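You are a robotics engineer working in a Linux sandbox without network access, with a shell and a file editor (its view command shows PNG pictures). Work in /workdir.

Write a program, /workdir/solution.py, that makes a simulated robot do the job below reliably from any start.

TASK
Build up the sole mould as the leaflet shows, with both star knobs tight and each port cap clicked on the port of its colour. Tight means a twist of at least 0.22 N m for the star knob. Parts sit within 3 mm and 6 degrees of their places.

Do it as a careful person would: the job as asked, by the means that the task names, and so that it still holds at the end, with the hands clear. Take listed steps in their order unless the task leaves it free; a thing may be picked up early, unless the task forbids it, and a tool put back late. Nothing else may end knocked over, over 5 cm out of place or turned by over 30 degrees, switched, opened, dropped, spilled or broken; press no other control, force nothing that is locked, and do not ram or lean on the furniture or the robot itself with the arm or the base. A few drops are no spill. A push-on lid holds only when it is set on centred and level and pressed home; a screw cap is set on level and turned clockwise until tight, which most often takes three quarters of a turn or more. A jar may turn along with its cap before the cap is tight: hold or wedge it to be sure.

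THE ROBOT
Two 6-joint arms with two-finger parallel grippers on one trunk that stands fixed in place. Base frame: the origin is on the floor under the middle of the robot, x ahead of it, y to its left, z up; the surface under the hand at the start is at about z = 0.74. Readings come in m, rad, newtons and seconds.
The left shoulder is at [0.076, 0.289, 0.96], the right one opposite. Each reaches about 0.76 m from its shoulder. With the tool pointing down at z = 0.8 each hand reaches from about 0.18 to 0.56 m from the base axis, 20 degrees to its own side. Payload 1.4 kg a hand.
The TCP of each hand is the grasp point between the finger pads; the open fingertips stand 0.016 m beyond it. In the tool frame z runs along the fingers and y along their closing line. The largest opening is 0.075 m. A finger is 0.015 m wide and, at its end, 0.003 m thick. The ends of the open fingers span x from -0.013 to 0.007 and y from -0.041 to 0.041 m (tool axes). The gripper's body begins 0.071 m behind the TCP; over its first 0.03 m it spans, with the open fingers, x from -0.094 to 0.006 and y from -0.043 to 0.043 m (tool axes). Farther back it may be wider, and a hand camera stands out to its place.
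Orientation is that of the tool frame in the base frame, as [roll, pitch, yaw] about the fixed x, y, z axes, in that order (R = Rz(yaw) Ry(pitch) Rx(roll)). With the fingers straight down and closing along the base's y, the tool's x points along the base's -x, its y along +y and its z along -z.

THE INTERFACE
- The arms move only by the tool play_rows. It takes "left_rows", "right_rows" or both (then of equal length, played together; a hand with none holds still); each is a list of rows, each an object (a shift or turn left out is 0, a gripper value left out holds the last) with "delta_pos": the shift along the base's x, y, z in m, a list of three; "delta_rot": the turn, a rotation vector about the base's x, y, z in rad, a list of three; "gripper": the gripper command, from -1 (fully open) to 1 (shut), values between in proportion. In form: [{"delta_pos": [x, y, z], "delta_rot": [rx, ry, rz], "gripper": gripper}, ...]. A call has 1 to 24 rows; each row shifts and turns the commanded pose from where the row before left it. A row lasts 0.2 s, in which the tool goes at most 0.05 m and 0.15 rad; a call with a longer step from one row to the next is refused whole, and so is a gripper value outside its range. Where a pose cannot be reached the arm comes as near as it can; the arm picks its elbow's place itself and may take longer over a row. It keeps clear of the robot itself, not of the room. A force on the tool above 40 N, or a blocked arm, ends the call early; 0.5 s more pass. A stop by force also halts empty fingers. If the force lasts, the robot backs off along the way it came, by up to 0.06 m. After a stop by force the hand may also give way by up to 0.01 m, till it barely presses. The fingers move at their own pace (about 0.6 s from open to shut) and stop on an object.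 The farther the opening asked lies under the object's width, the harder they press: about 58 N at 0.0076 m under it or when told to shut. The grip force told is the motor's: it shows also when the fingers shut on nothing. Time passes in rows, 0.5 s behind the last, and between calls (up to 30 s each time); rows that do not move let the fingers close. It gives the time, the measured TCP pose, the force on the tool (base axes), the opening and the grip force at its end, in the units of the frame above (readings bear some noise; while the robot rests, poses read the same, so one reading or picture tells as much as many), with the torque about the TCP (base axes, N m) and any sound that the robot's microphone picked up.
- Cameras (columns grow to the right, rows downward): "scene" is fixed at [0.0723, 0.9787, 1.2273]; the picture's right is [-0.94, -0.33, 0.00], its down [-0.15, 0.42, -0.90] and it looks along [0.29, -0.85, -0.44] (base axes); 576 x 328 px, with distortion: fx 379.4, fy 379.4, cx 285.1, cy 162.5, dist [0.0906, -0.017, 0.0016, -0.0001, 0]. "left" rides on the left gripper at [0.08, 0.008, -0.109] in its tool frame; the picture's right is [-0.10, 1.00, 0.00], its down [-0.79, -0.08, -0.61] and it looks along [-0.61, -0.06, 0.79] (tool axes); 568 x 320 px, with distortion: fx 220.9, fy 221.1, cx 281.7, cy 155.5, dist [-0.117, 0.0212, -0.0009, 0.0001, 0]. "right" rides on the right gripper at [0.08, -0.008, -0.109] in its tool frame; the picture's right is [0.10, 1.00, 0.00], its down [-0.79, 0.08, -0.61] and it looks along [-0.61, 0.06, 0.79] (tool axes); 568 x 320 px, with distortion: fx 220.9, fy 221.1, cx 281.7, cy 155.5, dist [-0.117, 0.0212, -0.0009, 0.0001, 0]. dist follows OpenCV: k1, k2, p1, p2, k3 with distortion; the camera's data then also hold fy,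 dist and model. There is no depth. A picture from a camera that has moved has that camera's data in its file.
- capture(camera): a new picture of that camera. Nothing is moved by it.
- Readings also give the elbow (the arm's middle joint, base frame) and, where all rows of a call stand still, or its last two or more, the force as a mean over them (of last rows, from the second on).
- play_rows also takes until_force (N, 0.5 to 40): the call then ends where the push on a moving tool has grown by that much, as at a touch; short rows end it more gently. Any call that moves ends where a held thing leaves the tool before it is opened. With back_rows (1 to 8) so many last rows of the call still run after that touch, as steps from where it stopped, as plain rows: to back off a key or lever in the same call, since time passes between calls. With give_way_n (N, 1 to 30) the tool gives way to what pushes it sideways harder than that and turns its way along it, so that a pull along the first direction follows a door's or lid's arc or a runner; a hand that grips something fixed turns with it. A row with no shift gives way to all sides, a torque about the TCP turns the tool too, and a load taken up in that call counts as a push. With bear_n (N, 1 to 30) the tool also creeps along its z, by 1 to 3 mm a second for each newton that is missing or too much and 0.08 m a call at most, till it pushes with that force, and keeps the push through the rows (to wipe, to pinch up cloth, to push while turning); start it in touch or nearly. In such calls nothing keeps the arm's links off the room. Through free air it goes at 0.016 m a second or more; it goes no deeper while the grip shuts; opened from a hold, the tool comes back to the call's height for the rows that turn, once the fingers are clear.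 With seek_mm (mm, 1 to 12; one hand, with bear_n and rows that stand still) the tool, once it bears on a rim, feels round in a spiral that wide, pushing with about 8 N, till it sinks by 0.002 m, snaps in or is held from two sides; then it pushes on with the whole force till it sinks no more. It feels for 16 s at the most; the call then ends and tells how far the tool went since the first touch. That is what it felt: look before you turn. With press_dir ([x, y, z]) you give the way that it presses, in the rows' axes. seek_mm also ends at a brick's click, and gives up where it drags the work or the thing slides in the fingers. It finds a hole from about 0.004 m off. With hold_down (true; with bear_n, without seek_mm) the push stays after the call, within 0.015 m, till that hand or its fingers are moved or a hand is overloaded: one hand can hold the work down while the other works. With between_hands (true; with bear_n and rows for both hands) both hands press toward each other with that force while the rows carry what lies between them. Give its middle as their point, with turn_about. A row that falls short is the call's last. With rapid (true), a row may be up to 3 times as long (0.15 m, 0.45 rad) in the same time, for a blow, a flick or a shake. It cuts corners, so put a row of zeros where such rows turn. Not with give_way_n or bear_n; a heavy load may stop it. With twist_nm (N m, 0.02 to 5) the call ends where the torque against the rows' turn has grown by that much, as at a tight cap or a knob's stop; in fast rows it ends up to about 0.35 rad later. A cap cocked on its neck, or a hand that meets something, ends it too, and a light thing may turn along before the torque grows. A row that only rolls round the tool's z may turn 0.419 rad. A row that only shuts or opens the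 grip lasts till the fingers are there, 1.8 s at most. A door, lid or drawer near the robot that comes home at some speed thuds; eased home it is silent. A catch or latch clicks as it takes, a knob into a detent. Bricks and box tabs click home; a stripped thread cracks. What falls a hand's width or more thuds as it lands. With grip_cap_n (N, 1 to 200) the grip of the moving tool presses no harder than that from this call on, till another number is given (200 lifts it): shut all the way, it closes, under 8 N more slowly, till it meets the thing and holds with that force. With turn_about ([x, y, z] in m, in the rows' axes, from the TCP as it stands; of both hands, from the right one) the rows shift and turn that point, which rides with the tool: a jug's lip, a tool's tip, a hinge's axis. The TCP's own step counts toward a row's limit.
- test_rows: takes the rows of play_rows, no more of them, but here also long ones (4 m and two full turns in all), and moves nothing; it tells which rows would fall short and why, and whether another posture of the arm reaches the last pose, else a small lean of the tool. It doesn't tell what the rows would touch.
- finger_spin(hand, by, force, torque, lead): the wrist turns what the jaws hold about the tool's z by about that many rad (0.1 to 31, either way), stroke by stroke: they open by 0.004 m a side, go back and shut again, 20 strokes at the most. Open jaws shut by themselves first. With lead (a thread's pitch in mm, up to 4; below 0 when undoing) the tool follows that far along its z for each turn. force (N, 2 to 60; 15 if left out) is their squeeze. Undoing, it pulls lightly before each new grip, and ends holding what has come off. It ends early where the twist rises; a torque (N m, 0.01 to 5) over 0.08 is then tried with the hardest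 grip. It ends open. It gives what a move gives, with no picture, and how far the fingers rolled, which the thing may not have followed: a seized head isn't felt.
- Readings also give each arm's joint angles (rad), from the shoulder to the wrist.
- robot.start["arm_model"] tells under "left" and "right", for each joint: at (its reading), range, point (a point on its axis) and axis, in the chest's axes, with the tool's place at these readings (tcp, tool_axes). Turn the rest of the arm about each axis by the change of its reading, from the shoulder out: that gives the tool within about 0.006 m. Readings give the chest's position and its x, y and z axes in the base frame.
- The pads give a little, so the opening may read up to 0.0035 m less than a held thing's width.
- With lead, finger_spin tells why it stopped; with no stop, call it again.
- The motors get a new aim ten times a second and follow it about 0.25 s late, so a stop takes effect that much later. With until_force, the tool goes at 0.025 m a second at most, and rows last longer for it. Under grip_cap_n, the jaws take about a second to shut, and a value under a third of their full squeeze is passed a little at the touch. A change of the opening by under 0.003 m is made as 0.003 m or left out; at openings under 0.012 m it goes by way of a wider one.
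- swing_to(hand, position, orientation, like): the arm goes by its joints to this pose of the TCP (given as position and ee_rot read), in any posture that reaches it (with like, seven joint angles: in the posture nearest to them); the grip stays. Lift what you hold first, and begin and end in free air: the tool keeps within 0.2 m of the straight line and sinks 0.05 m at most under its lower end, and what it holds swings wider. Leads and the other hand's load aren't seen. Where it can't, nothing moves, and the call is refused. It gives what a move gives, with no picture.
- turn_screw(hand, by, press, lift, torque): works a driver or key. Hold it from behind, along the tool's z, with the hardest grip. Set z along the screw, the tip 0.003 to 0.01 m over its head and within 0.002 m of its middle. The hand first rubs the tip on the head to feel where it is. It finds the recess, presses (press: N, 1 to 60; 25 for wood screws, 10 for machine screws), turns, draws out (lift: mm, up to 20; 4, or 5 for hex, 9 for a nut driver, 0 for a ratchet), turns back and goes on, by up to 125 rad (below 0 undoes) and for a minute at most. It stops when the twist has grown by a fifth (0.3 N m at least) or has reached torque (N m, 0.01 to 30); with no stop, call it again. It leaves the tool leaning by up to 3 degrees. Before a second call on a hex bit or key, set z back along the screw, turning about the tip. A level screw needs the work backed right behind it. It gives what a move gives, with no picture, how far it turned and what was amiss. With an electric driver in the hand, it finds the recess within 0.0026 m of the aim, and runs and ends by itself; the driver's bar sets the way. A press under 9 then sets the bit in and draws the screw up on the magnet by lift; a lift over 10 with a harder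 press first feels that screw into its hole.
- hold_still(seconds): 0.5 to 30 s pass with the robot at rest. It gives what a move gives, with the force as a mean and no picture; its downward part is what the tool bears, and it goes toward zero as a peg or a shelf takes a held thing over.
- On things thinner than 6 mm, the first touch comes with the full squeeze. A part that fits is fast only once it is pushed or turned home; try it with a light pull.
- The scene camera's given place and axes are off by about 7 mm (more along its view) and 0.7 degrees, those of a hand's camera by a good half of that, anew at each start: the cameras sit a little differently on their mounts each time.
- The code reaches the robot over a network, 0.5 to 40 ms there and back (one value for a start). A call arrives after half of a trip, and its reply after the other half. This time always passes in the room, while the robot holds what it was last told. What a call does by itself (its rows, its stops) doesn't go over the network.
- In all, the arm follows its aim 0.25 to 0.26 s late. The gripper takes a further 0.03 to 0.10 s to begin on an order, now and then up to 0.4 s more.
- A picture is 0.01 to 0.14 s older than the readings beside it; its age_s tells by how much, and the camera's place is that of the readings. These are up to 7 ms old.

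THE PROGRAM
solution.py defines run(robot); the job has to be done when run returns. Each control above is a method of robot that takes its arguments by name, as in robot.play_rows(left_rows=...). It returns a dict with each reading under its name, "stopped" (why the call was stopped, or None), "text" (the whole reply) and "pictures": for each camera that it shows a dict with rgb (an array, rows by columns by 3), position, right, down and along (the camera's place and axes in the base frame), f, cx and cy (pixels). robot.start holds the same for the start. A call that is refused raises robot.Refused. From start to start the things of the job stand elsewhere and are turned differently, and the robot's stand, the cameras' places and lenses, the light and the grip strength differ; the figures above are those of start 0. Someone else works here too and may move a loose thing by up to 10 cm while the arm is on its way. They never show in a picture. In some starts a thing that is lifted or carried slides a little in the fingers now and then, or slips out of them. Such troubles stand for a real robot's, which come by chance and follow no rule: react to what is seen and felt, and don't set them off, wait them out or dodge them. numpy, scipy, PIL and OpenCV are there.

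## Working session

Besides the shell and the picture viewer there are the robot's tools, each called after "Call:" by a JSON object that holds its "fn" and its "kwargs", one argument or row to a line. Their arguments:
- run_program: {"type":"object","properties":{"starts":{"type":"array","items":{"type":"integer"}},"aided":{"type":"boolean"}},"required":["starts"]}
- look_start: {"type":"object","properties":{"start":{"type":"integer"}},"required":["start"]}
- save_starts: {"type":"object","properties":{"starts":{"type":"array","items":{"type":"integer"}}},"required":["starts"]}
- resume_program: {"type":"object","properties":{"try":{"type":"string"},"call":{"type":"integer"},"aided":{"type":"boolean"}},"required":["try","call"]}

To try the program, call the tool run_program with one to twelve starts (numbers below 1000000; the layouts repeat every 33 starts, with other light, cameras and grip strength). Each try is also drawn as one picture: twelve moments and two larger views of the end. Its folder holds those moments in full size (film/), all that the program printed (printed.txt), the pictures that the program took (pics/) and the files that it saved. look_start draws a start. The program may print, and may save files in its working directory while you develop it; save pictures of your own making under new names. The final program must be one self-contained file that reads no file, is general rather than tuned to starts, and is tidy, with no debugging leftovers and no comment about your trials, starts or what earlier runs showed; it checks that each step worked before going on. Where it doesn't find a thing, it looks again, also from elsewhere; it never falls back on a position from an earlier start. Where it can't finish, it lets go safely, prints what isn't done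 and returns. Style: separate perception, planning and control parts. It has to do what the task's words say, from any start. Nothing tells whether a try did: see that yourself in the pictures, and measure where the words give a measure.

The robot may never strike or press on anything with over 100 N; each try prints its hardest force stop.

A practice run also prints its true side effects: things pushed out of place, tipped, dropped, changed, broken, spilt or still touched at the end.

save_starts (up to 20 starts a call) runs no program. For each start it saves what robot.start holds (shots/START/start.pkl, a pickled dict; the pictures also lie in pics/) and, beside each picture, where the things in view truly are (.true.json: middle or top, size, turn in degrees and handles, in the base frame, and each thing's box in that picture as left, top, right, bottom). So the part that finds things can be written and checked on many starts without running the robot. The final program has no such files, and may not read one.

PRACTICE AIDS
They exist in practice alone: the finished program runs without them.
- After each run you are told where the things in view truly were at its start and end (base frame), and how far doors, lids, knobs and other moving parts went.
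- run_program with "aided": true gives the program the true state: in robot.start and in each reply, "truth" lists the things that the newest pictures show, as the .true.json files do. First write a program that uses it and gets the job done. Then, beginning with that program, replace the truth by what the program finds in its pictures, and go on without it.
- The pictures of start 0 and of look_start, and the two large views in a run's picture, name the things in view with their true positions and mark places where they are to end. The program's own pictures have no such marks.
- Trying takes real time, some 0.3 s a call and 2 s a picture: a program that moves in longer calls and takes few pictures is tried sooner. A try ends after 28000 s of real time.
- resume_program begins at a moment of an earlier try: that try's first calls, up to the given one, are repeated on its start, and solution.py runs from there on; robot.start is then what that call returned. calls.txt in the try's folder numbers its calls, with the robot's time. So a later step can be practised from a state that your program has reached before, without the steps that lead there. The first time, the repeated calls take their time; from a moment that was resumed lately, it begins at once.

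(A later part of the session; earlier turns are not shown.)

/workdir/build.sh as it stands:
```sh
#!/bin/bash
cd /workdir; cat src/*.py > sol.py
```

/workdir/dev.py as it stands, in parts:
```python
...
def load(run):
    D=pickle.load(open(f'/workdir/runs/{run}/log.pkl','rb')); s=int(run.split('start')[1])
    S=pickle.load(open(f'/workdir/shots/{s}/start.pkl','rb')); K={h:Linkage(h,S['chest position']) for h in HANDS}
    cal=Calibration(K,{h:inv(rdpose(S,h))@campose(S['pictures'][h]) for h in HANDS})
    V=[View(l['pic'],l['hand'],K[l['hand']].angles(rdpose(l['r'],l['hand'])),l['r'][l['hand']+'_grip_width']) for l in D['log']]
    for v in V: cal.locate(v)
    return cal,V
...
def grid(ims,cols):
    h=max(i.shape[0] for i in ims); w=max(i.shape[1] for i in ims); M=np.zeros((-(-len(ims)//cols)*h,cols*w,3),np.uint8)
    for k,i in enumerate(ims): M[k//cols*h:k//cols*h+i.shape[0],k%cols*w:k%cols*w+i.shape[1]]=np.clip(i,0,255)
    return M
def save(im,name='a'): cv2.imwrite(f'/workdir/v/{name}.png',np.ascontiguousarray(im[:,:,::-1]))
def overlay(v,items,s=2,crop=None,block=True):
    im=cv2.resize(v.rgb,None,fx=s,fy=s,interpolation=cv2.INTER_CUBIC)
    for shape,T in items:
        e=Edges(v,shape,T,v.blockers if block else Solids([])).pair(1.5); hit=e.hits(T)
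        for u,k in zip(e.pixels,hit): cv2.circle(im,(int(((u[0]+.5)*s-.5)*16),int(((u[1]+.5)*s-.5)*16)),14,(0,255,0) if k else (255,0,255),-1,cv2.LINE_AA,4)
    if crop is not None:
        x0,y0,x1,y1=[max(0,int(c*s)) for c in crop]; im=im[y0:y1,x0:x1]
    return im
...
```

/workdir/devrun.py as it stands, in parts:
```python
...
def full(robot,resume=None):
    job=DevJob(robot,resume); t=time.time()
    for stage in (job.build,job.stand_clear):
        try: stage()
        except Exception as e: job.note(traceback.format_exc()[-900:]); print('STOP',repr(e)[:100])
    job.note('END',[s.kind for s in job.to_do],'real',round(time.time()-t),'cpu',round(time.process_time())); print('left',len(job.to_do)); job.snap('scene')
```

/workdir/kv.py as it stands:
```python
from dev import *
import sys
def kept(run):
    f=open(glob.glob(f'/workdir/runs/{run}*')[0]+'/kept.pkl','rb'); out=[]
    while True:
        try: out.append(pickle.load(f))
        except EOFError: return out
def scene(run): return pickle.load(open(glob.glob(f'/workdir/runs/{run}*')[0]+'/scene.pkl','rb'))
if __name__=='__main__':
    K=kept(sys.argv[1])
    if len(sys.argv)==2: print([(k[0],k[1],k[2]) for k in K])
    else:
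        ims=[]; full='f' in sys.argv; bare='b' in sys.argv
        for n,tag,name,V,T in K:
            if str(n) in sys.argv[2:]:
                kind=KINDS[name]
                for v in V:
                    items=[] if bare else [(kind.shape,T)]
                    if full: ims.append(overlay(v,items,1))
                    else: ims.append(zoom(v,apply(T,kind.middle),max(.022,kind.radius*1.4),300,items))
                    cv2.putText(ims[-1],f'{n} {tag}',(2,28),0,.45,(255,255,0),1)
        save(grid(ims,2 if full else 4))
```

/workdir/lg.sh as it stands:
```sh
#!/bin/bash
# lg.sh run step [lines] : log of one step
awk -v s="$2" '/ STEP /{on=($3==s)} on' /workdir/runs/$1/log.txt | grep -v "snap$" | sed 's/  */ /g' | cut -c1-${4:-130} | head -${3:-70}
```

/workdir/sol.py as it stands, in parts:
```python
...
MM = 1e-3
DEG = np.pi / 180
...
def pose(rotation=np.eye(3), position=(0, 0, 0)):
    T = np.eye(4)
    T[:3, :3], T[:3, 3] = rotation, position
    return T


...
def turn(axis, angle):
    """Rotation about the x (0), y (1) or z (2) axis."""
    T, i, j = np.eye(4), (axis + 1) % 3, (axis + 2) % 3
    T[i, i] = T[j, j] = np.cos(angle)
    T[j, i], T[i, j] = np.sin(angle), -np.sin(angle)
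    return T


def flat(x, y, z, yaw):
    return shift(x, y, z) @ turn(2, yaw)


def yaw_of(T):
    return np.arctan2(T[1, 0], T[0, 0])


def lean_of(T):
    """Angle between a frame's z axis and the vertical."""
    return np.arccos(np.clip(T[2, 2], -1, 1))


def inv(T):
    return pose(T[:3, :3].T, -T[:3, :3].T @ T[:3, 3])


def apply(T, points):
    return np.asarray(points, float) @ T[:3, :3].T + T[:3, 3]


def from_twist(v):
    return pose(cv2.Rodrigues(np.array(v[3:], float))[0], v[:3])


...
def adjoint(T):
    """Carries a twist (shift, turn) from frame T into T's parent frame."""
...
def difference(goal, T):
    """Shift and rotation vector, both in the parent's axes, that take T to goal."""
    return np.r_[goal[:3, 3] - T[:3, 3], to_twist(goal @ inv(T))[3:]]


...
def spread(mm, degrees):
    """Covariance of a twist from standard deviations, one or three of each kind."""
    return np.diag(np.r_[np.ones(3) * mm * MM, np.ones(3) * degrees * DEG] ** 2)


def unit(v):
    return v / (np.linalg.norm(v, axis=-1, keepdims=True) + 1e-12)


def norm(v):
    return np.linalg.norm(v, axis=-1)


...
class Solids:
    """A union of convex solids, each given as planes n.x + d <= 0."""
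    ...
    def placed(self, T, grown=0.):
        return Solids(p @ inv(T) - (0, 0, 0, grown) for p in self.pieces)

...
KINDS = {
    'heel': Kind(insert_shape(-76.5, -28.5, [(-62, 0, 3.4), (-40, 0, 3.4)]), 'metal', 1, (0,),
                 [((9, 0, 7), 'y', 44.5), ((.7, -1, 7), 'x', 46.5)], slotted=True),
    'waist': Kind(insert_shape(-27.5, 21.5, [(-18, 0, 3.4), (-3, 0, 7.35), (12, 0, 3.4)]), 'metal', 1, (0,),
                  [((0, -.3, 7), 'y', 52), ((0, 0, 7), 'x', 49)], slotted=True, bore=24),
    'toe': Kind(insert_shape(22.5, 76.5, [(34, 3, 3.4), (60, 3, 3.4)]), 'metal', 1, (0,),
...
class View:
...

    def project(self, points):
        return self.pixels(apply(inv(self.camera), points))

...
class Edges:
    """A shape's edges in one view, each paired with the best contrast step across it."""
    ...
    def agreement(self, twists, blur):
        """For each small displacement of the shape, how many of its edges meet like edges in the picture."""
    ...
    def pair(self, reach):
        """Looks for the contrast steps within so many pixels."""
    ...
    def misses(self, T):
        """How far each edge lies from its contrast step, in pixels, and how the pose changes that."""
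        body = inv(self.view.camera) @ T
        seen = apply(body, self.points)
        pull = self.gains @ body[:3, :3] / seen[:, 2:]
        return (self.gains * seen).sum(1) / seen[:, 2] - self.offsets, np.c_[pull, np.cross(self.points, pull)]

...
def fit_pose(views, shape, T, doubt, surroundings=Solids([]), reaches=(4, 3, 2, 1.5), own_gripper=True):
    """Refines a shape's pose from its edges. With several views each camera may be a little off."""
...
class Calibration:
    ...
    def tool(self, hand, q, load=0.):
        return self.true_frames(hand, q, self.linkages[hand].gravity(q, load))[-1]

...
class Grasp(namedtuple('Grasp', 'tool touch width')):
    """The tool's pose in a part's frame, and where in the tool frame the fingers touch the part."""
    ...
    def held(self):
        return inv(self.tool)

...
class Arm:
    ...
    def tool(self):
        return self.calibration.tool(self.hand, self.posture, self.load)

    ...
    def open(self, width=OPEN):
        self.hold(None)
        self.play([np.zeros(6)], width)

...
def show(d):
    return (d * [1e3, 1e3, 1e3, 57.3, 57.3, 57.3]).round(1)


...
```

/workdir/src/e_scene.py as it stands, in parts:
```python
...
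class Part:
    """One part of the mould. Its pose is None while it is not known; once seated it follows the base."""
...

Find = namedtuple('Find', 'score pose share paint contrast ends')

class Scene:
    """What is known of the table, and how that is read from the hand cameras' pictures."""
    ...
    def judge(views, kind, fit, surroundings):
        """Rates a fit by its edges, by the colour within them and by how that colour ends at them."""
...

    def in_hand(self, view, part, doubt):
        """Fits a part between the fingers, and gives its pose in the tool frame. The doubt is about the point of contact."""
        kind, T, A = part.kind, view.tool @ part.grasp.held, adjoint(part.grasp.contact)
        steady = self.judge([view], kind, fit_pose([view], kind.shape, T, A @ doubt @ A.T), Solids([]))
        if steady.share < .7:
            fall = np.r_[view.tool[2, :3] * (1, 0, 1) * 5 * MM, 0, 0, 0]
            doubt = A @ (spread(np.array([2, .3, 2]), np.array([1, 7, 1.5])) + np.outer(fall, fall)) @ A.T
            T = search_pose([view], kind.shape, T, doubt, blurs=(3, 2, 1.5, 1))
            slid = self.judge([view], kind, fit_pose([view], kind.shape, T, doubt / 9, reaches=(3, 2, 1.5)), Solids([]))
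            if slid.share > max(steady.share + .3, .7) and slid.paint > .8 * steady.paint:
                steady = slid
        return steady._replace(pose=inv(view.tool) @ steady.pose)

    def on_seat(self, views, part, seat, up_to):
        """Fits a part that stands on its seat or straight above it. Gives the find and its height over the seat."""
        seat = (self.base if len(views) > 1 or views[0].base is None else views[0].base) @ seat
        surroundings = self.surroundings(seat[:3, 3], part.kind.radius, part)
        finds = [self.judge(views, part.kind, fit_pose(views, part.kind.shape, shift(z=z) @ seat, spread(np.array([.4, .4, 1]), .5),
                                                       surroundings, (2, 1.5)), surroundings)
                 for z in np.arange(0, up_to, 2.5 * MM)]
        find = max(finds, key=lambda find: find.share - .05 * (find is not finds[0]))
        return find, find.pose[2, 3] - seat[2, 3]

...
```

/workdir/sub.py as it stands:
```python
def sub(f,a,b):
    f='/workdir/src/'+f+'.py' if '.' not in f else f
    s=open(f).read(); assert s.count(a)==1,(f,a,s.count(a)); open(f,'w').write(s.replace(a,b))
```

```bash
cd /workdir && ./lg.sh 026_start11 10 60; ./lg.sh 026_start10 9 40;  ./lg.sh 026_start10 10 40
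```

```text
[737] STEP 10 plate t 862.5
[741] inspect plate ['0.86', '0.86'] paint 0.97 ends 0.0 lean 0 [ 0.6 1.4 -0.3]
[741] plate left cost 0.0 tilt 0 touch [0. 0. 3.]
[743] before 0.93 paint 0.89 [ 0.4 1.3 0.3 0.3 -0.2 0.1]
[747] at grasp [ 0.1 0.1 0.9 0. -0.3 -0.1]
[748] width 0.0159 0.0156
[750] in hand 0.85 p0.86 e0.0 [-1.2 0.3 0.2 0.1 -0.1 0.2] base None
[750] true-est (tool axes) [ 0.5 -2. -0.5] tilt 1 est 0.8
[752] in hand 0.72 p0.86 e0.0 [-0.1 0. 0.1 -0. 0. -0. ] base None
[752] true-est (tool axes) [-0. -0.8 -0.7] tilt 4 est 3.9
[754] in hand 0.72 p0.86 e0.0 [ 0.1 0. -0. -0. 0. -0. ] base None
[754] true-est (tool axes) [ 0.2 -0.5 -1.4] tilt 1 est 0.8
[758] over seat [-1.5 0.1 1.8 -0. 0.2 0.1]
[759] lower 0 N [ 0.6 -0.5 19.8 -0. 0.2 0.1] -1.2
[760] lower 0 N [ 1.3 -0.1 14.5 -0. 0.1 -0.2] -1.5
[761] lower 0 N [ 0.6 -0.1 8.8 0.1 -0. -0.2] -1.0
[762] lower 0 N [ 1.2 -0.5 6.7 -0.1 -0.2 -0.2] -3.2
[763] lower 0 N [ 1.5 -0.1 6.3 -0.1 -0.3 -0.1] -4.2
[764] lower 2 N [ 1.6 0.2 4.6 -0.1 -0.4 -0.1] -5.2
[765] lower 2 N [ 1.6 0.3 4.1 -0.2 -0.5 -0.1] -5.8
[766] lower 4 N [ 0.9 0. 2.3 0. -0.5 -0.2] -7.6
[767] lower 4 N [ 0.9 0. 2.3 0. -0.5 -0.2] -7.6
[768] lower 8 N [ 1.2 0.1 1.9 0. -0.6 -0.1] -10.5
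[769] lower 12 N [ 1.2 0. 1.5 -0. -0.5 -0.1] -14.2
[770] lower 16 N [ 1. -0.2 0.8 0.1 -0.5 -0.2] -18.6
[770] fitted True 0.8
[774] on seat 1 0.61 paint 0.89 ends 0.0 height 5.1
[779] on seat 3 0.72 paint 0.98 ends 0.0 height 2.7
[786] lower 0 N [ 0.3 -0.1 5.6 -0.1 0.1 -0. ] -4.0
[787] lower 0 N [ 0.4 -0. 5.6 -0.1 0.1 -0. ] -4.8
[788] lower 2 N [ 0.2 -0.4 5.3 0. 0.1 -0.1] -6.7
[789] lower 4 N [ 0.5 0.2 5.1 0. 0.1 -0. ] -9.3
[790] lower 8 N [0.5 0.4 4.7 0. 0.1 0.1] -12.2
[791] lower 12 N [ 0.2 -0.1 4.3 0.1 0.1 -0. ] -16.1
[793] on seat 1 0.71 paint 0.88 ends 0.0 height 4.7
[798] on seat 3 0.60 paint 0.97 ends 0.0 height 3.5
[803] lower 0 N [ 1.2 0.1 5.9 -0.1 -0.2 0.2] -3.7
[804] lower 0 N [ 1.1 -0. 5.6 -0.1 -0.2 0.1] -4.4
[805] lower 2 N [ 1.1 -0. 5.4 -0.1 -0.2 0.1] -6.5
[806] lower 4 N [ 1.3 0.5 5.2 -0.2 -0.2 0.1] -8.9
[807] lower 8 N [ 1.1 0.1 4.8 -0.1 -0.2 -0.1] -11.9
[808] lower 12 N [ 1. 0.2 4.1 0. -0.2 -0. ] -15.6
[810] on seat 1 0.72 paint 0.88 ends 0.0 height 4.7
[815] on seat 3 0.58 paint 0.97 ends 0.0 height 3.0
[819] inspect plate [] None
[945] Traceback (most recent call last):
 File "/workdir/devrun.py", line 64, in full
 try: stage()
 ~~~~~^^
 File "/workdir/sol.py", line 2328, in build
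 parts = [self.install(step) for step in steps]
 ~~~~~~~~~~~~^^^^^^
 File "/workdir/devrun.py", line 46, in install
 p=Job.install(s,step); s.truly(step.kind); return p
 File "/workdir/sol.py", line 2267, in install
 self.locate(part)
 ~~~~~~~~~~~^^^^^^
 File "/workdir/sol.py", line 2079, in locate
 raise Trouble(f'the {part.name} is not to be seen')
sol.Trouble: the plate is not to be seen
[433] STEP 9 inner ring t 522.8
[437] inspect inner ring ['0.84', '0.85'] paint 0.89 ends 0.0 lean 0 [-0.3 0.5 0.2]
[437] inner ring left cost 3.6 tilt 0 touch [0. 0. 3.]
[439] before 0.96 paint 0.95 [-0.4 1. -0.3 0.3 -0.1 0.2]
[444] at grasp [-0.1 0.1 0.5 0.1 -0.2 -0.1]
[445] width 0.0284 0.03
[447] in hand 0.92 p0.95 e0.0 [ 0.9 -0.6 0.6 -0.7 -0. 0.6] base None
[447] true-est (tool axes) [ 1.6 2.1 -0.5] tilt 0 est 1.2
[449] in hand 0.97 p0.73 e0.0 [-0. 0.1 0.1 0.1 0. 0. ] base None
[449] true-est (tool axes) [ 1. 1.9 -1.6] tilt 1 est 1.0
[451] lower 0 N [0.7 0.2 0.7 0.3 0.1 0.1] -1.3
[452] lower 0 N [ 0.5 0.4 -0.6 0.4 -0. 0.2] -2.3
[453] lower 0 N [ 0.5 0.4 -0.6 0.4 -0. 0.2] -2.3
[460] inspect inner ring ['0.87', '0.87'] paint 0.95 ends 0.0 lean 0 [ 0.4 -0.3 -0.1]
[460] inner ring left cost 0.5 tilt 0 touch [ 0. 0. 11.]
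[462] before 0.97 paint 0.97 [ 0.3 -0.7 -0.3 -0.1 -0.2 -0.2]
[467] at grasp [-0. 0.9 0.2 0.1 -0. -0. ]
[468] width 0.0299 0.03
[470] in hand 0.95 p0.90 e0.0 [ 0.1 -0.1 0.8 0.6 -0.3 0.1] base None
[470] true-est (tool axes) [ 0.6 -2.4 -0.6] tilt 1 est 1.3
[472] in hand 0.92 p0.91 e0.0 [-0.1 -0.1 0.5 0. -0.3 0. ] base [-0. 0.1 0.1 -0. -0. 0.1]
[472] true-est (tool axes) [ 0.8 0. -2.1] tilt 3 est 1.9
[474] in hand 0.88 p0.92 e0.0 [-0.1 0. 0.2 -0. -0.1 -0. ] base [ 0. -0.7 0.2 -0.1 0. -0.1]
[474] true-est (tool axes) [ 0.5 0.9 -1.9] tilt 2 est 1.0
[478] over seat [-0.4 -0. 3. 0. -0.1 0.2]
[479] lower 0 N [ 0.9 -0.9 42.6 -0.3 -0.5 -0.3] -1.3
[480] lower 0 N [ 0.9 -0.4 40.9 -0.3 -0.5 -0.3] -1.4
[481] lower 0 N [ 1.4 -0.6 39.6 -0.3 -0.6 -0.3] -1.6
[482] lower 0 N [ 0.8 -0.4 37. -0.3 -0.5 -0.3] -0.9
[483] lower 0 N [ 0.8 -0.5 35. -0.3 -0.5 -0.3] -1.3
[484] lower 0 N [ 1.2 -0.4 33. -0.3 -0.5 -0.3] -1.5
[485] lower 0 N [ 1.5 -0.6 30.5 -0.3 -0.5 -0.3] -1.5
[486] lower 0 N [ 0.7 -0.3 27.3 -0.3 -0.5 -0.3] -0.6
[487] lower 0 N [ 1.5 0.7 25.4 -0.3 -0.5 -0.2] -1.2
[488] lower 0 N [ 0.7 -0.5 23.4 -0.3 -0.5 -0.3] -1.3
[489] lower 0 N [ 0.5 -0.9 22.1 -0.3 -0.5 -0.3] -1.4
[490] lower 0 N [ 0.9 -0.8 20.5 -0.3 -0.5 -0.3] -1.5
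[491] lower 0 N [ 0.4 -0.6 18.7 -0.3 -0.5 -0.3] -1.1
[492] lower 0 N [ 0.4 -0.7 16.5 -0.3 -0.4 -0.3] -1.3
[493] lower 0 N [ 0.2 -0.7 14.2 -0.3 -0.4 -0.3] -1.2
[507] STEP 10 plate t 590.8
[511] inspect plate ['0.87', '0.86'] paint 0.97 ends 0.0 lean 0 [-0.5 1.2 -1.1]
[511] plate left cost 0.0 tilt 0 touch [0. 0. 3.]
[513] before 0.79 paint 0.89 [-0.1 1.3 1. 0.3 0.1 0.3]
[518] at grasp [ 0.4 -0.3 1.1 0.2 0.1 -0.1]
[519] width 0.0158 0.0156
[521] in hand 0.87 p0.86 e0.0 [ 0.2 0.2 -0.5 0.2 0.4 0.2] base None
[521] true-est (tool axes) [ 1.7 2.3 -0.7] tilt 0 est 0.1
[523] in hand 0.80 p0.86 e0.0 [-0. -0. 0.1 -0.1 -0. -0. ] base None
[523] true-est (tool axes) [ 0.8 0.2 -0.7] tilt 1 est 1.1
[525] in hand 0.79 p0.86 e0.0 [-0. -0.1 0. -0.1 -0. -0. ] base None
[525] true-est (tool axes) [ 0.6 0.7 -0.5] tilt 0 est 0.4
[529] over seat [-0.6 0.4 1.7 0.2 0.2 -0.1]
[530] lower 0 N [ 0.3 -0.8 18.6 0. 0. -0.1] -0.3
[531] lower 0 N [ 0.4 -0.5 13.7 -0. -0.2 -0.1] -0.9
[532] lower 0 N [ 0.1 -0.6 8.4 -0. -0.2 -0.1] -0.6
[533] lower 0 N [ 0. -0.8 3.4 -0. -0.1 -0.1] -0.9
[534] lower 0 N [ 0. -1.2 -0.4 -0. -0.2 -0.2] -1.0
[535] lower 0 N [ 0.1 -0.7 -0.2 -0. -0.2 -0.1] -1.2
[535] fitted True -0.2
[539] on seat 1 0.92 paint 0.89 ends 0.0 height -0.2
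[540] TRUE plate [ 1. -0. 38.] z [17. 60.] tilt 0 yaw 0.0
```

```bash
cd /workdir && for s in 7 8 10 11 13 14; do echo == $s; grep -h "TRUE.*\(ring\|plate\|pin\)" runs/026_start$s/log.txt | sed 's/  */ /g' | cut -c1-120 | tail -12; done; ls runs/026_start11; ./lg.sh 026_start13 10 50
```

```text
== 7
[266] TRUE pin [-79.9 -41.2 13. ] z [-16. 42.] tilt 0 yaw 1.0
[303] TRUE pin [-79.9 -41.2 13. ] z [-16. 42.] tilt 0 yaw 1.0
[303] TRUE pin [-79.5 42.4 13. ] z [-16. 42.] tilt 0 yaw 0.0
[345] TRUE pin [-79.9 -41.2 13. ] z [-16. 42.] tilt 0 yaw 1.0
[345] TRUE pin [-79.5 42.4 13. ] z [-16. 42.] tilt 0 yaw 0.0
[345] TRUE pin [ 79.5 -42.4 13. ] z [-16. 42.] tilt 0 yaw 59.0
[386] TRUE pin [-79.9 -41.2 13. ] z [-16. 42.] tilt 0 yaw 1.0
[386] TRUE pin [-79.5 42.4 13. ] z [-16. 42.] tilt 0 yaw 0.0
[386] TRUE pin [ 79.5 -42.4 13. ] z [-16. 42.] tilt 0 yaw 59.0
[386] TRUE pin [79.9 41.2 13. ] z [-16. 42.] tilt 0 yaw 29.0
[436] TRUE outer ring [ -1.1 -28. 12. ] z [ 0. 24.] tilt 0 yaw -1.0
== 8
[317] TRUE pin [-79.5 -42.2 13. ] z [-16. 42.] tilt 0 yaw 135.0
[358] TRUE pin [-80.6 42.2 13. ] z [-16. 42.] tilt 0 yaw 166.0
[358] TRUE pin [-79.5 -42.2 13. ] z [-16. 42.] tilt 0 yaw 135.0
[395] TRUE pin [-80.6 42.2 13. ] z [-16. 42.] tilt 0 yaw 166.0
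[395] TRUE pin [ 79.8 -41. 13. ] z [-16. 42.] tilt 0 yaw -133.0
[395] TRUE pin [-79.5 -42.2 13. ] z [-16. 42.] tilt 0 yaw 135.0
[427] TRUE pin [79.8 43.2 13. ] z [-16. 42.] tilt 0 yaw -59.0
[427] TRUE pin [-80.6 42.2 13. ] z [-16. 42.] tilt 0 yaw 166.0
[427] TRUE pin [ 79.8 -41. 13. ] z [-16. 42.] tilt 0 yaw -133.0
[427] TRUE pin [-79.5 -42.2 13. ] z [-16. 42.] tilt 0 yaw 135.0
[465] TRUE outer ring [ -0.2 -27.7 12. ] z [ 0. 24.] tilt 0 yaw 1.0
== 10
[318] TRUE pin [-78.8 -42.6 13. ] z [-16. 42.] tilt 0 yaw 31.0
[318] TRUE pin [-80.3 41.4 13. ] z [-16. 42.] tilt 0 yaw 210.0
[364] TRUE pin [-78.8 -42.6 13. ] z [-16. 42.] tilt 0 yaw 31.0
[364] TRUE pin [ 80.3 -41.4 13. ] z [-16. 42.] tilt 0 yaw 105.0
[364] TRUE pin [-80.3 41.4 13. ] z [-16. 42.] tilt 0 yaw 210.0
[397] TRUE pin [-78.8 -42.6 13. ] z [-16. 42.] tilt 0 yaw 31.0
[397] TRUE pin [ 80.3 -41.4 13. ] z [-16. 42.] tilt 0 yaw 105.0
[397] TRUE pin [-80.3 41.4 13. ] z [-16. 42.] tilt 0 yaw 210.0
[397] TRUE pin [79.8 42.6 13. ] z [-16. 42.] tilt 0 yaw 315.0
[433] TRUE outer ring [ -0.5 -27. 12. ] z [ 0. 24.] tilt 0 yaw 0.0
[507] TRUE inner ring [ 0.5 28. 12. ] z [ 0. 24.] tilt 0 yaw 0.0
[540] TRUE plate [ 1. -0. 38.] z [17. 60.] tilt 0 yaw 0.0
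== 11
[214] TRUE pin [-87.8 -40.2 29. ] z [ 0. 58.] tilt 1 yaw -36.0
[253] TRUE pin [-80.4 40.9 13. ] z [-16. 42.] tilt 0 yaw 60.0
[253] TRUE pin [-88.8 -40.4 29. ] z [ 0. 58.] tilt 0 yaw -36.0
[313] TRUE pin [-80.4 40.9 13. ] z [-16. 42.] tilt 0 yaw 60.0
[313] TRUE pin [-88.8 -40.4 29. ] z [ 0. 58.] tilt 0 yaw -36.0
[313] TRUE pin [ 80.5 -41.9 13. ] z [-16. 42.] tilt 0 yaw -73.0
[351] TRUE pin [-80.4 40.9 13. ] z [-16. 42.] tilt 0 yaw 60.0
[351] TRUE pin [79.4 41.9 13. ] z [-16. 42.] tilt 0 yaw -57.0
[351] TRUE pin [-88.8 -40.4 29. ] z [ 0. 58.] tilt 0 yaw -36.0
[351] TRUE pin [ 80.5 -41.9 13. ] z [-16. 42.] tilt 0 yaw -73.0
[644] TRUE outer ring [ 1.3 -27.1 12. ] z [ 0. 24.] tilt 0 yaw 0.0
[737] TRUE inner ring [ 0.7 27.4 12. ] z [ 0. 24.] tilt 0 yaw 0.0
== 13
[274] TRUE pin [-80.3 -42.4 13. ] z [-16. 42.] tilt 0 yaw -315.0
[317] TRUE pin [-80.3 -42.4 13. ] z [-16. 42.] tilt 0 yaw -315.0
[317] TRUE pin [-80.7 41.6 13. ] z [-16. 42.] tilt 0 yaw -271.0
[354] TRUE pin [ 79.8 -42.6 13. ] z [-16. 42.] tilt 0 yaw -236.0
[354] TRUE pin [-80.3 -42.4 13. ] z [-16. 42.] tilt 0 yaw -315.0
[354] TRUE pin [-80.7 41.6 13. ] z [-16. 42.] tilt 0 yaw -271.0
[411] TRUE pin [ 79.8 -42.6 13. ] z [-16. 42.] tilt 0 yaw -236.0
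[411] TRUE pin [-80.3 -42.4 13. ] z [-16. 42.] tilt 0 yaw -315.0
[411] TRUE pin [79.3 41.4 13. ] z [-16. 42.] tilt 0 yaw -23.0
[411] TRUE pin [-80.7 41.6 13. ] z [-16. 42.] tilt 0 yaw -271.0
[447] TRUE outer ring [ -0.5 -28. 12. ] z [ 0. 24.] tilt 0 yaw 0.0
[484] TRUE inner ring [-0.5 27. 12. ] z [ 0. 24.] tilt 0 yaw 0.0
== 14
[309] TRUE pin [-79.5 42.6 13. ] z [-16. 42.] tilt 0 yaw -95.0
[309] TRUE pin [-80. -41.7 13. ] z [-16. 42.] tilt 0 yaw -150.0
[348] TRUE pin [ 80.3 -43.3 13. ] z [-16. 42.] tilt 0 yaw -63.0
[348] TRUE pin [-79.5 42.6 13. ] z [-16. 42.] tilt 0 yaw -95.0
[348] TRUE pin [-80. -41.7 13. ] z [-16. 42.] tilt 0 yaw -150.0
[391] TRUE pin [80.8 41.1 13. ] z [-16. 42.] tilt 0 yaw -62.0
[391] TRUE pin [ 80.3 -43.3 13. ] z [-16. 42.] tilt 0 yaw -63.0
[391] TRUE pin [-79.5 42.6 13. ] z [-16. 42.] tilt 0 yaw -95.0
[391] TRUE pin [-80. -41.7 13. ] z [-16. 42.] tilt 0 yaw -150.0
[433] TRUE outer ring [ -0.2 -27.7 12. ] z [ 0. 24.] tilt 0 yaw 0.0
[527] TRUE inner ring [ 1.6 27.8 12. ] z [ 0. 24.] tilt 0 yaw -1.0
[560] TRUE plate [ 0. 0. 38.] z [17. 60.] tilt 0 yaw 0.0
calls.txt
film
film.png
kept.pkl
log.txt
pics
printed.txt
scene.pkl
snap116.pkl
snap149.pkl
snap177.pkl
snap214.pkl
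snap253.pkl
snap313.pkl
snap351.pkl
snap55.pkl
snap644.pkl
snap737.pkl
snap86.pkl
solution.py
texts.txt
[484] STEP 10 plate t 623.4
[488] inspect plate ['0.92', '0.92'] paint 0.97 ends 0.0 lean 0 [-2.2 1.9 2.2]
[488] plate left cost 0.0 tilt 0 touch [0. 0. 3.]
[490] before 0.93 paint 0.89 [ 0.2 0.5 -0.3 0.1 -0.1 0.3]
[495] at grasp [ 1. 0.5 1.2 0.4 -0.3 -0.1]
[496] width 0.0158 0.0156
[498] in hand 0.80 p0.86 e0.0 [-1.1 0.4 0.1 -0. 0.1 0. ] base None
[498] true-est (tool axes) [ 1. -0.7 -0.6] tilt 1 est 0.6
[500] in hand 0.85 p0.86 e0.0 [-0. -0. 0.1 -0.1 -0. -0. ] base None
[500] true-est (tool axes) [-0.5 -0.8 0.1] tilt 2 est 2.3
[502] in hand 0.80 p0.86 e0.0 [ 0. -0. 0. -0. 0. 0.] base None
[502] true-est (tool axes) [-0.1 0. -0.2] tilt 1 est 0.6
[506] over seat [-0.3 1.1 2.2 0.2 0. 0.1]
[507] lower 0 N [ 0.5 -0.2 20.5 0.1 -0. 0.1] -1.0
[508] lower 0 N [ 0.4 -0.8 14.8 0.1 0.2 0. ] -1.2
[509] lower 0 N [0.4 0.3 8.5 0.1 0. 0.1] -0.6
[510] lower 0 N [ 0.7 -0.8 8. 0. -0.1 -0.1] -3.8
[511] lower 2 N [ 1.1 -0.6 7.7 0. -0.1 0. ] -5.9
[512] lower 4 N [ 1.1 -0.5 7.6 0. -0.1 0. ] -8.5
[513] lower 8 N [ 0.9 -0.5 7.5 0.1 -0.2 0. ] -11.5
[514] lower 12 N [ 1. -0.6 7.3 0.1 -0.2 0.1] -15.3
[515] lower 16 N [ 1. -0.4 7. 0.2 -0.2 -0. ] -20.1
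[515] fitted False 7.0
[518] in hand 0.82 p0.86 e0.0 [-0. 0. -0.1 -0.1 0.3 -0. ] base None
[518] true-est (tool axes) [-0.5 -0.8 -0.4] tilt 0 est 0.3
[522] over seat [ 0.7 0.3 3.6 0. -0.3 -0.1]
[523] lower 0 N [ 0.2 0.3 22.7 0. -0.2 -0.1] -1.0
[524] lower 0 N [ 0.6 -0.4 17.6 0.1 -0.1 -0.1] -1.2
[525] lower 0 N [ 0.5 0.9 11.4 0.1 -0.1 0.1] -0.4
[526] lower 0 N [ 1.1 0.3 7.1 0. -0.3 0.1] -1.4
[527] lower 0 N [ 1. -0.1 6.5 0. -0.4 -0. ] -3.3
[528] lower 2 N [ 0.1 0.3 4.5 0. -0.4 -0. ] -4.3
[529] lower 2 N [ 0.5 0. 4.3 -0. -0.4 -0. ] -5.3
[530] lower 4 N [ 0.8 0.4 3.3 -0. -0.4 0.1] -7.4
[531] lower 8 N [ 0.7 0.1 3.1 0. -0.4 -0. ] -10.6
[532] lower 12 N [ 0.7 0.1 2.6 0. -0.3 -0.1] -14.5
[533] lower 16 N [ 0.5 -0.4 2.5 0. -0.3 -0.1] -19.3
[533] fitted True 2.5
[537] on seat 1 0.76 paint 0.89 ends 0.0 height 3.1
[542] on seat 3 0.73 paint 0.98 ends 0.0 height 3.8
[548] lower 0 N [ 1.8 -0.4 5.4 -0.3 -0.5 0.1] -2.3
[549] lower 0 N [ 1.8 -0.4 5.2 -0.3 -0.5 0.1] -3.5
[550] lower 2 N [ 1.7 -1.2 5.2 -0.2 -0.5 -0.1] -5.7
[551] lower 4 N [ 1.8 -0.7 4.9 -0.1 -0.5 0. ] -8.1
[552] lower 8 N [ 1.9 -0. 4.7 -0.2 -0.5 0.1] -11.2
[553] lower 12 N [ 1.9 0.2 4.4 -0.2 -0.5 0.1] -15.0
[555] on seat 1 0.72 paint 0.86 ends 0.0 height 5.0
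[560] on seat 3 0.76 paint 0.97 ends 0.0 height 3.5
[566] lower 0 N [-1. -0.2 5.1 -0.1 -0.1 -0.1] -2.2
[567] lower 0 N [-0.9 -0. 5. -0.1 -0.1 -0.1] -3.3
```

```bash
cd /workdir && export OMP_NUM_THREADS=1 && cat dev.py | head -70 && cat > y1.py <<'E'
from kv import *
S=pickle.load(open('hs1.pkl','rb'))
for run,name,R in S:
    kind=KINDS[name]; g0=Grasp(*R[0]['g0']); m0=apply(g0.held,kind.middle)
    d=np.array([apply(inv(r['view'].tool),r['centre'])-m0 for r in R])*1e3
    if len(d)>1 and (np.ptp(d[1:],axis=0).max()>2.6 or abs(d[1:]).max()>3): print(run[4:],name,R[0]['n'],*[f"{x:.0f},{y:.0f},{z:.0f}" for x,y,z in d[:10]])
print(len(S))
E
python y1.py
```

```text
import pickle, json, time, glob
from sol import *
Find.__new__.__defaults__=(0,)
np.set_printoptions(precision=1,suppress=True,linewidth=200)
def rdpose(r,h): return pose(Rotation.from_euler('xyz',r[h+'_ee_rot']).as_matrix(),r[h+'_position'])
def campose(p):
    U,_,V=np.linalg.svd(np.array([p['right'],p['down'],p['along']],float).T); return pose(U@V,p['position'])
def load(run):
    D=pickle.load(open(f'/workdir/runs/{run}/log.pkl','rb')); s=int(run.split('start')[1])
    S=pickle.load(open(f'/workdir/shots/{s}/start.pkl','rb')); K={h:Linkage(h,S['chest position']) for h in HANDS}
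    cal=Calibration(K,{h:inv(rdpose(S,h))@campose(S['pictures'][h]) for h in HANDS})
    V=[View(l['pic'],l['hand'],K[l['hand']].angles(rdpose(l['r'],l['hand'])),l['r'][l['hand']+'_grip_width']) for l in D['log']]
    for v in V: cal.locate(v)
    return cal,V
def truth(s):
    out={}
    for f in glob.glob(f'/workdir/shots/{s%33}/pics/*.true.json'):
        for t in json.load(open(f))['things']: out[(t['name'],tuple(t['centre']))]=t
    return list(out.values())
def grid(ims,cols):
    h=max(i.shape[0] for i in ims); w=max(i.shape[1] for i in ims); M=np.zeros((-(-len(ims)//cols)*h,cols*w,3),np.uint8)
    for k,i in enumerate(ims): M[k//cols*h:k//cols*h+i.shape[0],k%cols*w:k%cols*w+i.shape[1]]=np.clip(i,0,255)
    return M
def save(im,name='a'): cv2.imwrite(f'/workdir/v/{name}.png',np.ascontiguousarray(im[:,:,::-1]))
def overlay(v,items,s=2,crop=None,block=True):
    im=cv2.resize(v.rgb,None,fx=s,fy=s,interpolation=cv2.INTER_CUBIC)
    for shape,T in items:
        e=Edges(v,shape,T,v.blockers if block else Solids([])).pair(1.5); hit=e.hits(T)
        for u,k in zip(e.pixels,hit): cv2.circle(im,(int(((u[0]+.5)*s-.5)*16),int(((u[1]+.5)*s-.5)*16)),14,(0,255,0) if k else (255,0,255),-1,cv2.LINE_AA,4)
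    if crop is not None:
        x0,y0,x1,y1=[max(0,int(c*s)) for c in crop]; im=im[y0:y1,x0:x1]
    return im
def around(v,T,shape,m=12):
    u=v.project(apply(T,np.vstack(shape.corners))); return (*(u.min(0)-m),*(u.max(0)+m))
def zoom(v,X,r,n=190,items=(),block=None,gain=1.):
    e=v.camera[:3,3]; z=unit(X-e); x=unit(np.cross(z,(0,0,1.001))); y=np.cross(z,x); a=(np.arange(n)+.5)/n*2*r-r
    P=X+a[None,:,None]*x+a[:,None,None]*y; im=np.clip(v.sample(v.rgb,v.project(P),cv2.INTER_CUBIC)*gain,0,255).astype(np.uint8)
    for shape,T in items:
        ed=Edges(v,shape,T,v.blockers+(block or Solids([]))).pair(1.5); hit=ed.hits(T); Q=apply(T,ed.points)-e; Q=Q/(Q@z)[:,None]*norm(X-e)
        for u,k in zip((np.c_[Q@x,Q@y]+r)/2/r*n-.5,hit): cv2.circle(im,tuple(np.int32(u*16)),16,(0,255,0) if k else (255,0,255),-1,cv2.LINE_AA,4)
    cv2.putText(im,'%d %d'%(np.degrees(np.arccos(-z[2])),norm(X-e)*1e3),(2,12),0,.4,(255,255,0),1); return im
start11 pin 195 -2,0,-0 -2,-0,-1 -4,0,-0
start11 outer ring 364 1,-1,-1 -0,1,-1 0,0,-0 0,1,0 2,1,-0 2,1,-1 3,1,-2 2,1,-2 2,0,-3 2,2,-4
start12 pin 325 4,-1,-1 4,0,-1 4,-0,-1
start14 inner ring 445 -1,2,-2 -2,-1,-2 -2,-0,-2 1,-1,1
start14 collar 675 -2,-1,-1 -4,-0,-1 -3,1,-3 -3,-0,-2 -3,1,-2 -3,0,-3 -2,0,-2
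start14 blue cap 1153 -1,-2,-1 3,1,-0 5,2,0
start7 waist 118 -0,2,0 3,-2,-0 3,-0,-1
start7 pin 316 2,-3,-1 2,1,-1 2,1,-2 3,1,-2
start7 inner ring 447 1,2,-0 8,-1,2 9,-2,2 7,-1,2 9,-1,2 9,-1,3
start8 heel 70 -1,-1,-1 0,0,-3 -1,-0,-3
start8 outer ring 440 -2,-3,-1 0,0,-4 2,3,-1
111
```

```bash
cd /workdir && export OMP_NUM_THREADS=1 && cat > y2.py <<'E'
from kv import *
S=pickle.load(open('hs1.pkl','rb')); ims=[]
want=[('start11',198),('start13',331),('start9',339),('start7',450)]
for run,name,R in S:
    for k,r in enumerate(R):
        if (run[4:],r['n']) in want:
            kind=KINDS[name]; g=Grasp(*r['g0'])
            for q,T in ((R[k-1],R[k-1]['T']),(r,r['view'].tool@g.held),(r,r['T'])):
                v=q['view']; im=overlay(v,[(kind.shape,T)],2)
                ims.append(im[0:640:1,400:750] if name=='pin' else im[0:640,400:750])
            print(run,name,r['n'],show(difference(inv(r['view'].tool)@r['T'],g.held)))
save(grid([cv2.resize(i,None,fx=.75,fy=.75,interpolation=cv2.INTER_AREA) for i in ims],6))
E
python y2.py
```

```text
026_start11 pin 198 [-9.6  0.6 11.  -0.5  1.1  0.4]
026_start13 pin 331 [-1.   2.5 13.  -4.1 10.4  4.8]
026_start7 inner ring 450 [ 3.7  0.3  4.3 -1.5 -0.4  2.5]
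026_start9 pin 339 [ 0.4  1.1  8.4 -1.2  9.9  6.5]
```

View /workdir/v/a.png

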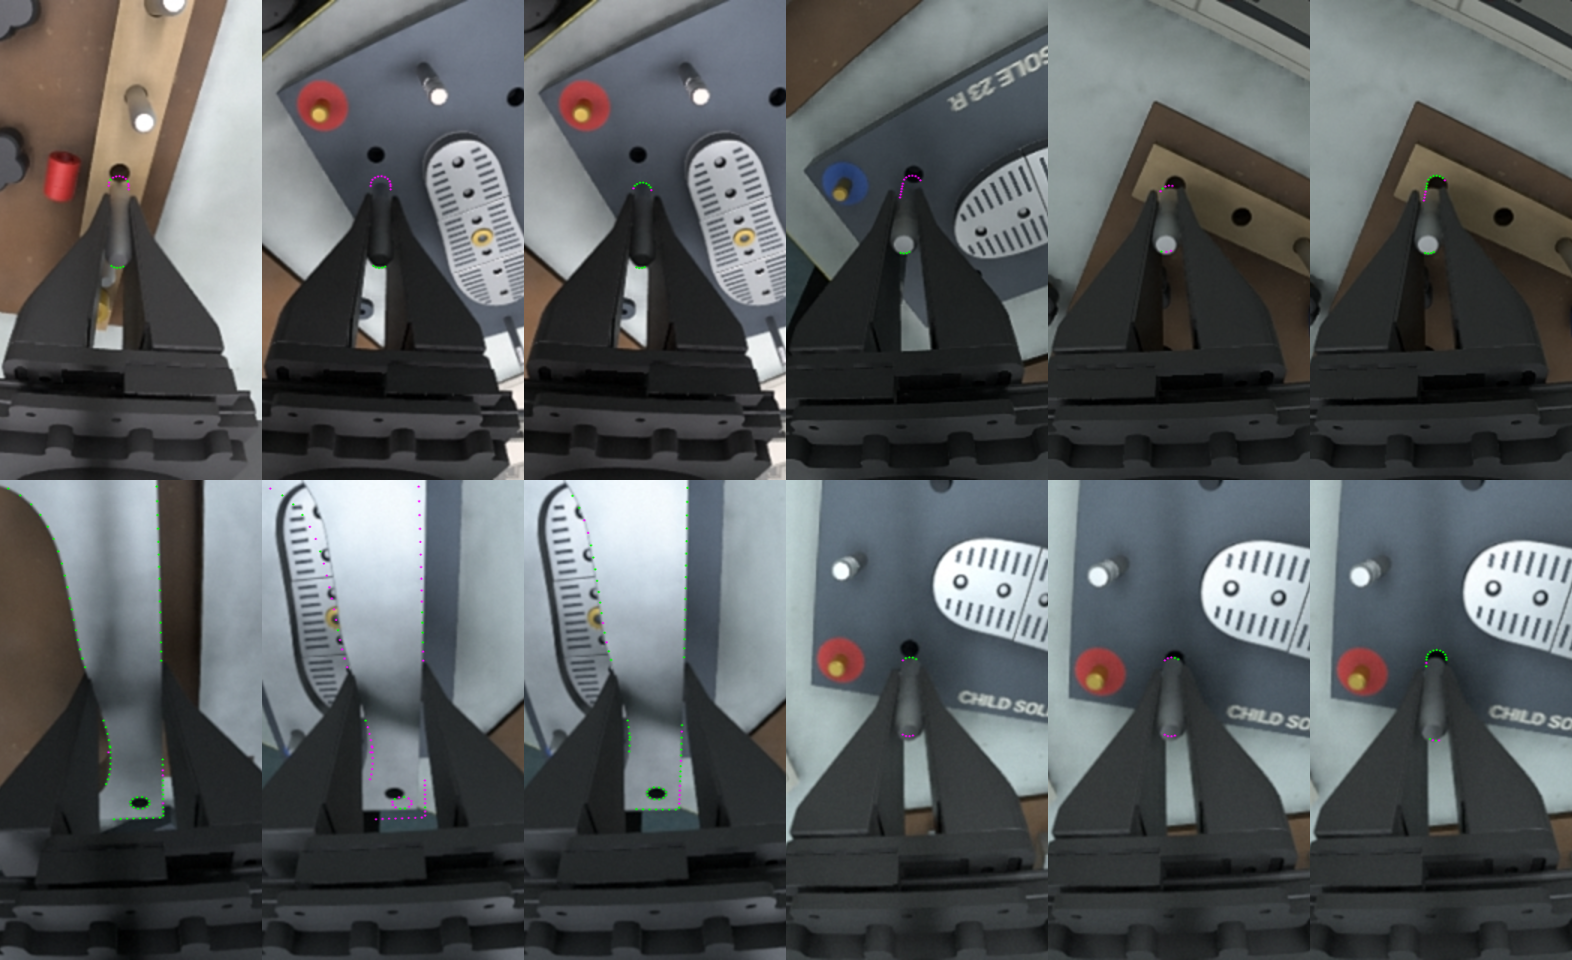

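```bash
cd /workdir && export OMP_NUM_THREADS=1 && cp -r src src_old2 && cat > e1.py <<'E'
from sub import sub
s=open('src/e_scene.py').read()
a=s.index('    def in_hand(self, view, part, doubt):'); b=s.index('    def on_seat(self')
s=s[:a]+'''    def in_hand(self, views, part, doubt):
        """Fits a part between the fingers, once as it was held and once as it may have slid. Poses are in the tool frame.

        The doubt is about the point of contact. The second find is None unless it is clearly the better one.
        """
        kind, contact, views = part.kind, part.grasp.held @ part.grasp.contact, [view.from_tool() for view in views]
        A, back = adjoint(part.grasp.contact), inv(part.grasp.contact)
        steady = self.judge(views, kind, fit_pose(views, kind.shape, part.grasp.held, A @ doubt @ A.T), Solids([]))
        slides = np.array([(x * MM, 0, z * MM, 0, pitch * DEG, yaw * DEG) for x, z, pitch, yaw in itertools.product(
            np.arange(-10, 10.1, 1.25), np.arange(-7.5, 10.1, 1.25), (-2, 0, 2), (-2, 0, 2) if kind.symmetry == 1 else (0,))])
        guesses = []
        for pitch in np.arange(-18, 19, 6) * DEG:
            T = contact @ turn(1, pitch) @ back
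            edges = [Edges(view, kind.shape, T, view.blockers) for view in views]
            score = sum(e.agreement(slides @ A.T, 1.5) for e in edges) / np.sqrt(sum(len(e.points) for e in edges) + 20)
            score -= (((slides + (0, 0, 0, 0, pitch, 0)) / SLIDE) ** 2).sum(1) / 10
            guesses.append((score.max(), T @ from_twist(A @ slides[score.argmax()])))
        T = max(guesses, key=lambda guess: guess[0])[1]
        slid = self.judge(views, kind, fit_pose(views, kind.shape, T, A @ spread(np.array([.8, .4, .8]), 1.5) @ A.T, reaches=(3, 2, 1.5)), Solids([]))
        better = slid.share > max(steady.share + (.08 if kind.mass else .2), .55) and slid.paint > .8 * steady.paint
        return steady, slid if better else None

'''+s[b:]
open('src/e_scene.py','w').write(s)
sub('e_scene',"Find = namedtuple(","SLIDE = np.r_[np.full(3, 4 * MM), np.array([2, 8, 2]) * DEG]       # how far a part may slide in the fingers\nFind = namedtuple(")
sub('d_vision','''    def project(self, points):''','''    def from_tool(self):
        """The same view with the tool frame in the place of the base frame."""
        view, back = copy.copy(self), inv(self.tool)
        view.tool, view.camera, view.blockers = np.eye(4), back @ self.camera, self.blockers.placed(back)
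        return view

    def project(self, points):''')
E
python e1.py; ./build.sh; cat > y3.py <<'E'
from kv import *
S=pickle.load(open(sys.argv[1],'rb')); sc=Scene(None,[]); t=time.time(); n=0
for run,name,R in S:
    p=Part(name); kind=p.kind; p.grasp=Grasp(*R[0]['g0']); out=[]; bad=False
    for k,r in enumerate(R):
        v=r['view']; mm,dg=r['doubt'] or ((.5,.3,.5),(.5,1,1)); n+=1
        st,sl=sc.in_hand([v],p,spread(np.array(mm),np.array(dg))); tag=''
        if sl:
            tag='?'
            if k+1<len(R): st,sl=sc.in_hand([v,R[k+1]['view']],p,spread(np.array(mm),np.array(dg)))
            if sl: tag='!'+str(show(difference(sl.pose@p.grasp.contact,p.grasp.held@p.grasp.contact))[[0,2,4]].round().astype(int))+f'{st.share:.1f}>{sl.share:.1f} '
        f=sl or st; p.grasp=p.grasp._replace(tool=inv(f.pose)); T=v.tool@f.pose
        e=v.tool[:3,:3].T@(r['centre']-apply(T,kind.middle))*1e3; dt=r['t']['tilt']-lean_of(T)/DEG
        bad|=(norm(e)>3.5 and k>0) or norm(e)>5 or abs(dt)>2.6 or bool(tag); out.append(f"{r['n']}{tag}:{e[0]:.0f},{e[1]:.0f},{e[2]:.0f}/{dt:.0f}")
    if bad: print(run[4:],name,*out[:10])
print((time.time()-t)/n)
E
python y3.py hs1.pkl
```

```text
start10 pin 331:1,0,-1/-0 333:1,-2,-1/0 335:-0,-1,-1/1 347![-1  3  3]0.5>0.8 :0,-0,-4/-2
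start10 sprue 553:-2,0,0/-0 556:0,0,-0/-0 558?:0,1,-0/-0 570:-1,0,-2/1
start10 red cap 961:-2,1,1/-2 964![0 0 3]0.6>0.8 :2,-3,-1/0
start11 pin 195:-2,0,-0/-2 198?:-1,-0,-0/3 200:-3,0,-0/3
start11 pin 228:1,-0,-0/0 231:0,-1,-1/-0 233![0 2 5]0.6>0.9 :0,-0,-3/-5
start11 pin 267?:-1,1,1/-0 269:-1,-0,-1/-1
start11 outer ring 364:1,-2,-1/-1 367?:-0,0,-1/1 369:0,-1,-1/1 379?:-0,-1,-1/4 389:1,-1,-1/3 399:1,-1,-2/4 415![ 2 -2  1]0.8>1.0 :-0,-1,-1/2 440:-1,-0,-0/1 464![  0   0 -10]0.3>0.7 :0,-1,-2/-1 485:0,0,-2/3
start11 inner ring 658:-0,-2,-2/-2 660:-0,-0,-2/-1 662:0,-0,-2/0 673:-0,-1,-2/2 685:0,-1,-3/1 697:-0,-0,-2/1 718:1,-2,-3/2
start12 pin 359:2,-1,-3/-0 361:-0,-0,-1/-0 363:0,0,-1/3
start13 toe 168?:2,1,-0/-2 171:-1,-0,-3/1 173:-0,0,-2/3 184:-0,1,-1/3
start13 pin 289![1 2 1]0.6>0.8 :-1,-3,-1/-1 292:-1,0,1/-0 294:-1,1,1/-1
start13 pin 370:2,-0,-0/0 374:2,-1,-0/-1 376?:2,-1,-0/-0 389![0 1 3]0.6>1.0 :1,0,-2/-2
start13 inner ring 460:0,-0,-2/-1 463:-1,1,1/-0 465![-1  3 -2]0.7>1.0 :-0,0,-2/-1
start14 inner ring 445:-1,3,-2/-0 448:-1,-1,-2/0 450:-1,1,-1/0 470![  3   4 -17]0.4>0.8 :1,-0,-2/1
start14 sprue 575:-2,-11,1/0 577:2,1,-0/0
start14 collar 675![-3 -1  0]0.1>0.8 :1,-1,0/-0 677:-1,-0,-0/1 679:0,1,-1/1 690:-1,-0,-1/1 701:-0,1,-0/1 711:-0,0,-1/0 722:1,0,-0/1
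start14 red cap 1066:1,-3,0/-2 1070:-0,1,-0/1 1072:-0,0,-1/1 1084![ -1   0 -10]0.6>0.8 :2,0,0/-9
start14 blue cap 1129:-2,-1,-2/-3 1131:-3,0,-0/-3
start14 blue cap 1153:-2,-3,-1/-1 1156:2,1,-0/1 1158:4,2,0/-0
start7 waist 118:-0,2,-0/0 120?:2,-2,-1/1 122:1,0,-2/1
start7 pin 316:2,-3,-1/-0 318:2,1,-1/0 320:2,1,-2/0 331:3,0,-1/-0
start7 inner ring 447:-0,2,-1/-1 450![3 5 0]0.2>0.8 :3,-1,-3/1 452:4,-1,-3/1 463:2,0,-3/1 475:4,0,-3/1 486:4,-0,-3/1
start8 heel 70![-1 -3  0]0.6>0.9 :-0,-1,1/0 72:1,0,-0/-0 74:0,-0,-1/-0
start8 toe 205:1,-0,-1/-0 207![0 1 8]0.4>0.9 :2,1,-1/1 209:1,1,-2/1
start8 pin 410![ 1  2 -1]0.8>1.0 :2,0,-2/1 413:1,0,-2/-1 415:0,1,-2/-1
start8 outer ring 440:-3,-4,-1/-1 442:-1,-1,-4/-0 444:1,2,-1/1
start8 inner ring 479:-1,-4,-1/-1 481:1,1,-1/0 483?:1,1,-1/0 508![ 1  0 -9]0.4>0.9 :2,0,-2/-2
start9 pin 334:-2,-1,-3/-2 337:-1,0,-2/0 339![0 0 6]0.4>1.0 :0,-0,-3/-5
0.048263044956603336
```

```bash
cd /workdir && export OMP_NUM_THREADS=1 && cat > y4.py <<'E'
from kv import *
import collections
R=collections.defaultdict(list)
for s in (7,8,10,11,12,13,14):
    for n,tag,name,V,T in kept(f'026_start{s}'):
        if name in('outer ring','inner ring','plate') and tag in('before','inspect') and lean_of(T)<2*DEG and T[2,3]<.76:
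            kind=KINDS[name]
            for v in V:
                T0=flat(*T[:2,3],.748+(.008 if name=='plate' else 0),yaw_of(T)) if name!='plate' else T
                f=fit_pose([v],kind.shape,T0,spread(np.array([2,2,.01]),np.array([.01,.01,2])))
                e=Edges(v,kind.shape,f.pose,v.blockers).pair(2); miss,J=e.misses(f.pose); ok=e.strength>5
                for p,m,j in zip(e.points[ok]*1e3,miss[ok],J[ok]):
                    sd=-1 if name=='outer ring' else 1
                    if name=='plate': continue
                    y=(p[1]+42*sd)*sd
                    g=('outer' if y>54.9 else 'end' if abs(p[0])>94.9 else 'joint' if y<.3 else 'hole' if y>35 else 'cavity')
                    out={'outer':(0,sd,0),'end':(np.sign(p[0]),0,0),'joint':(0,-sd,0),'hole':-unit(np.r_[p[0]-80*np.sign(p[0]),p[1],0]),'cavity':-unit(np.r_[p[0]*.15,y*sd,0])}[g]
                    d=j[:3]@out*1e-3
                    if abs(d)>.5: R[name,g,round(p[2])].append(-m/d)
for k in sorted(R): print(k,len(R[k]),np.percentile(R[k],[25,50,75]).round(2).tolist())
E
python y4.py
```

```text
('inner ring', 'cavity', 0) 226 [-0.85, -0.35, -0.09]
('inner ring', 'cavity', 24) 1074 [-0.39, -0.25, -0.1]
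('inner ring', 'end', 0) 36 [-1.33, -0.22, -0.1]
('inner ring', 'end', 24) 457 [-0.26, -0.1, 0.02]
('inner ring', 'hole', 24) 447 [-0.14, -0.0, 0.1]
('inner ring', 'outer', 0) 78 [-1.54, -1.02, -0.39]
('inner ring', 'outer', 24) 979 [-0.29, -0.16, -0.07]
('outer ring', 'cavity', 0) 54 [-1.04, -0.24, 0.03]
('outer ring', 'cavity', 24) 827 [-0.27, -0.16, -0.05]
('outer ring', 'end', 0) 9 [-0.1, -0.05, 0.02]
('outer ring', 'end', 24) 335 [-0.23, -0.07, 0.06]
('outer ring', 'hole', 24) 344 [-0.15, -0.03, 0.11]
('outer ring', 'outer', 0) 159 [-0.46, -0.37, -0.21]
('outer ring', 'outer', 24) 908 [-0.15, -0.08, -0.01]
```

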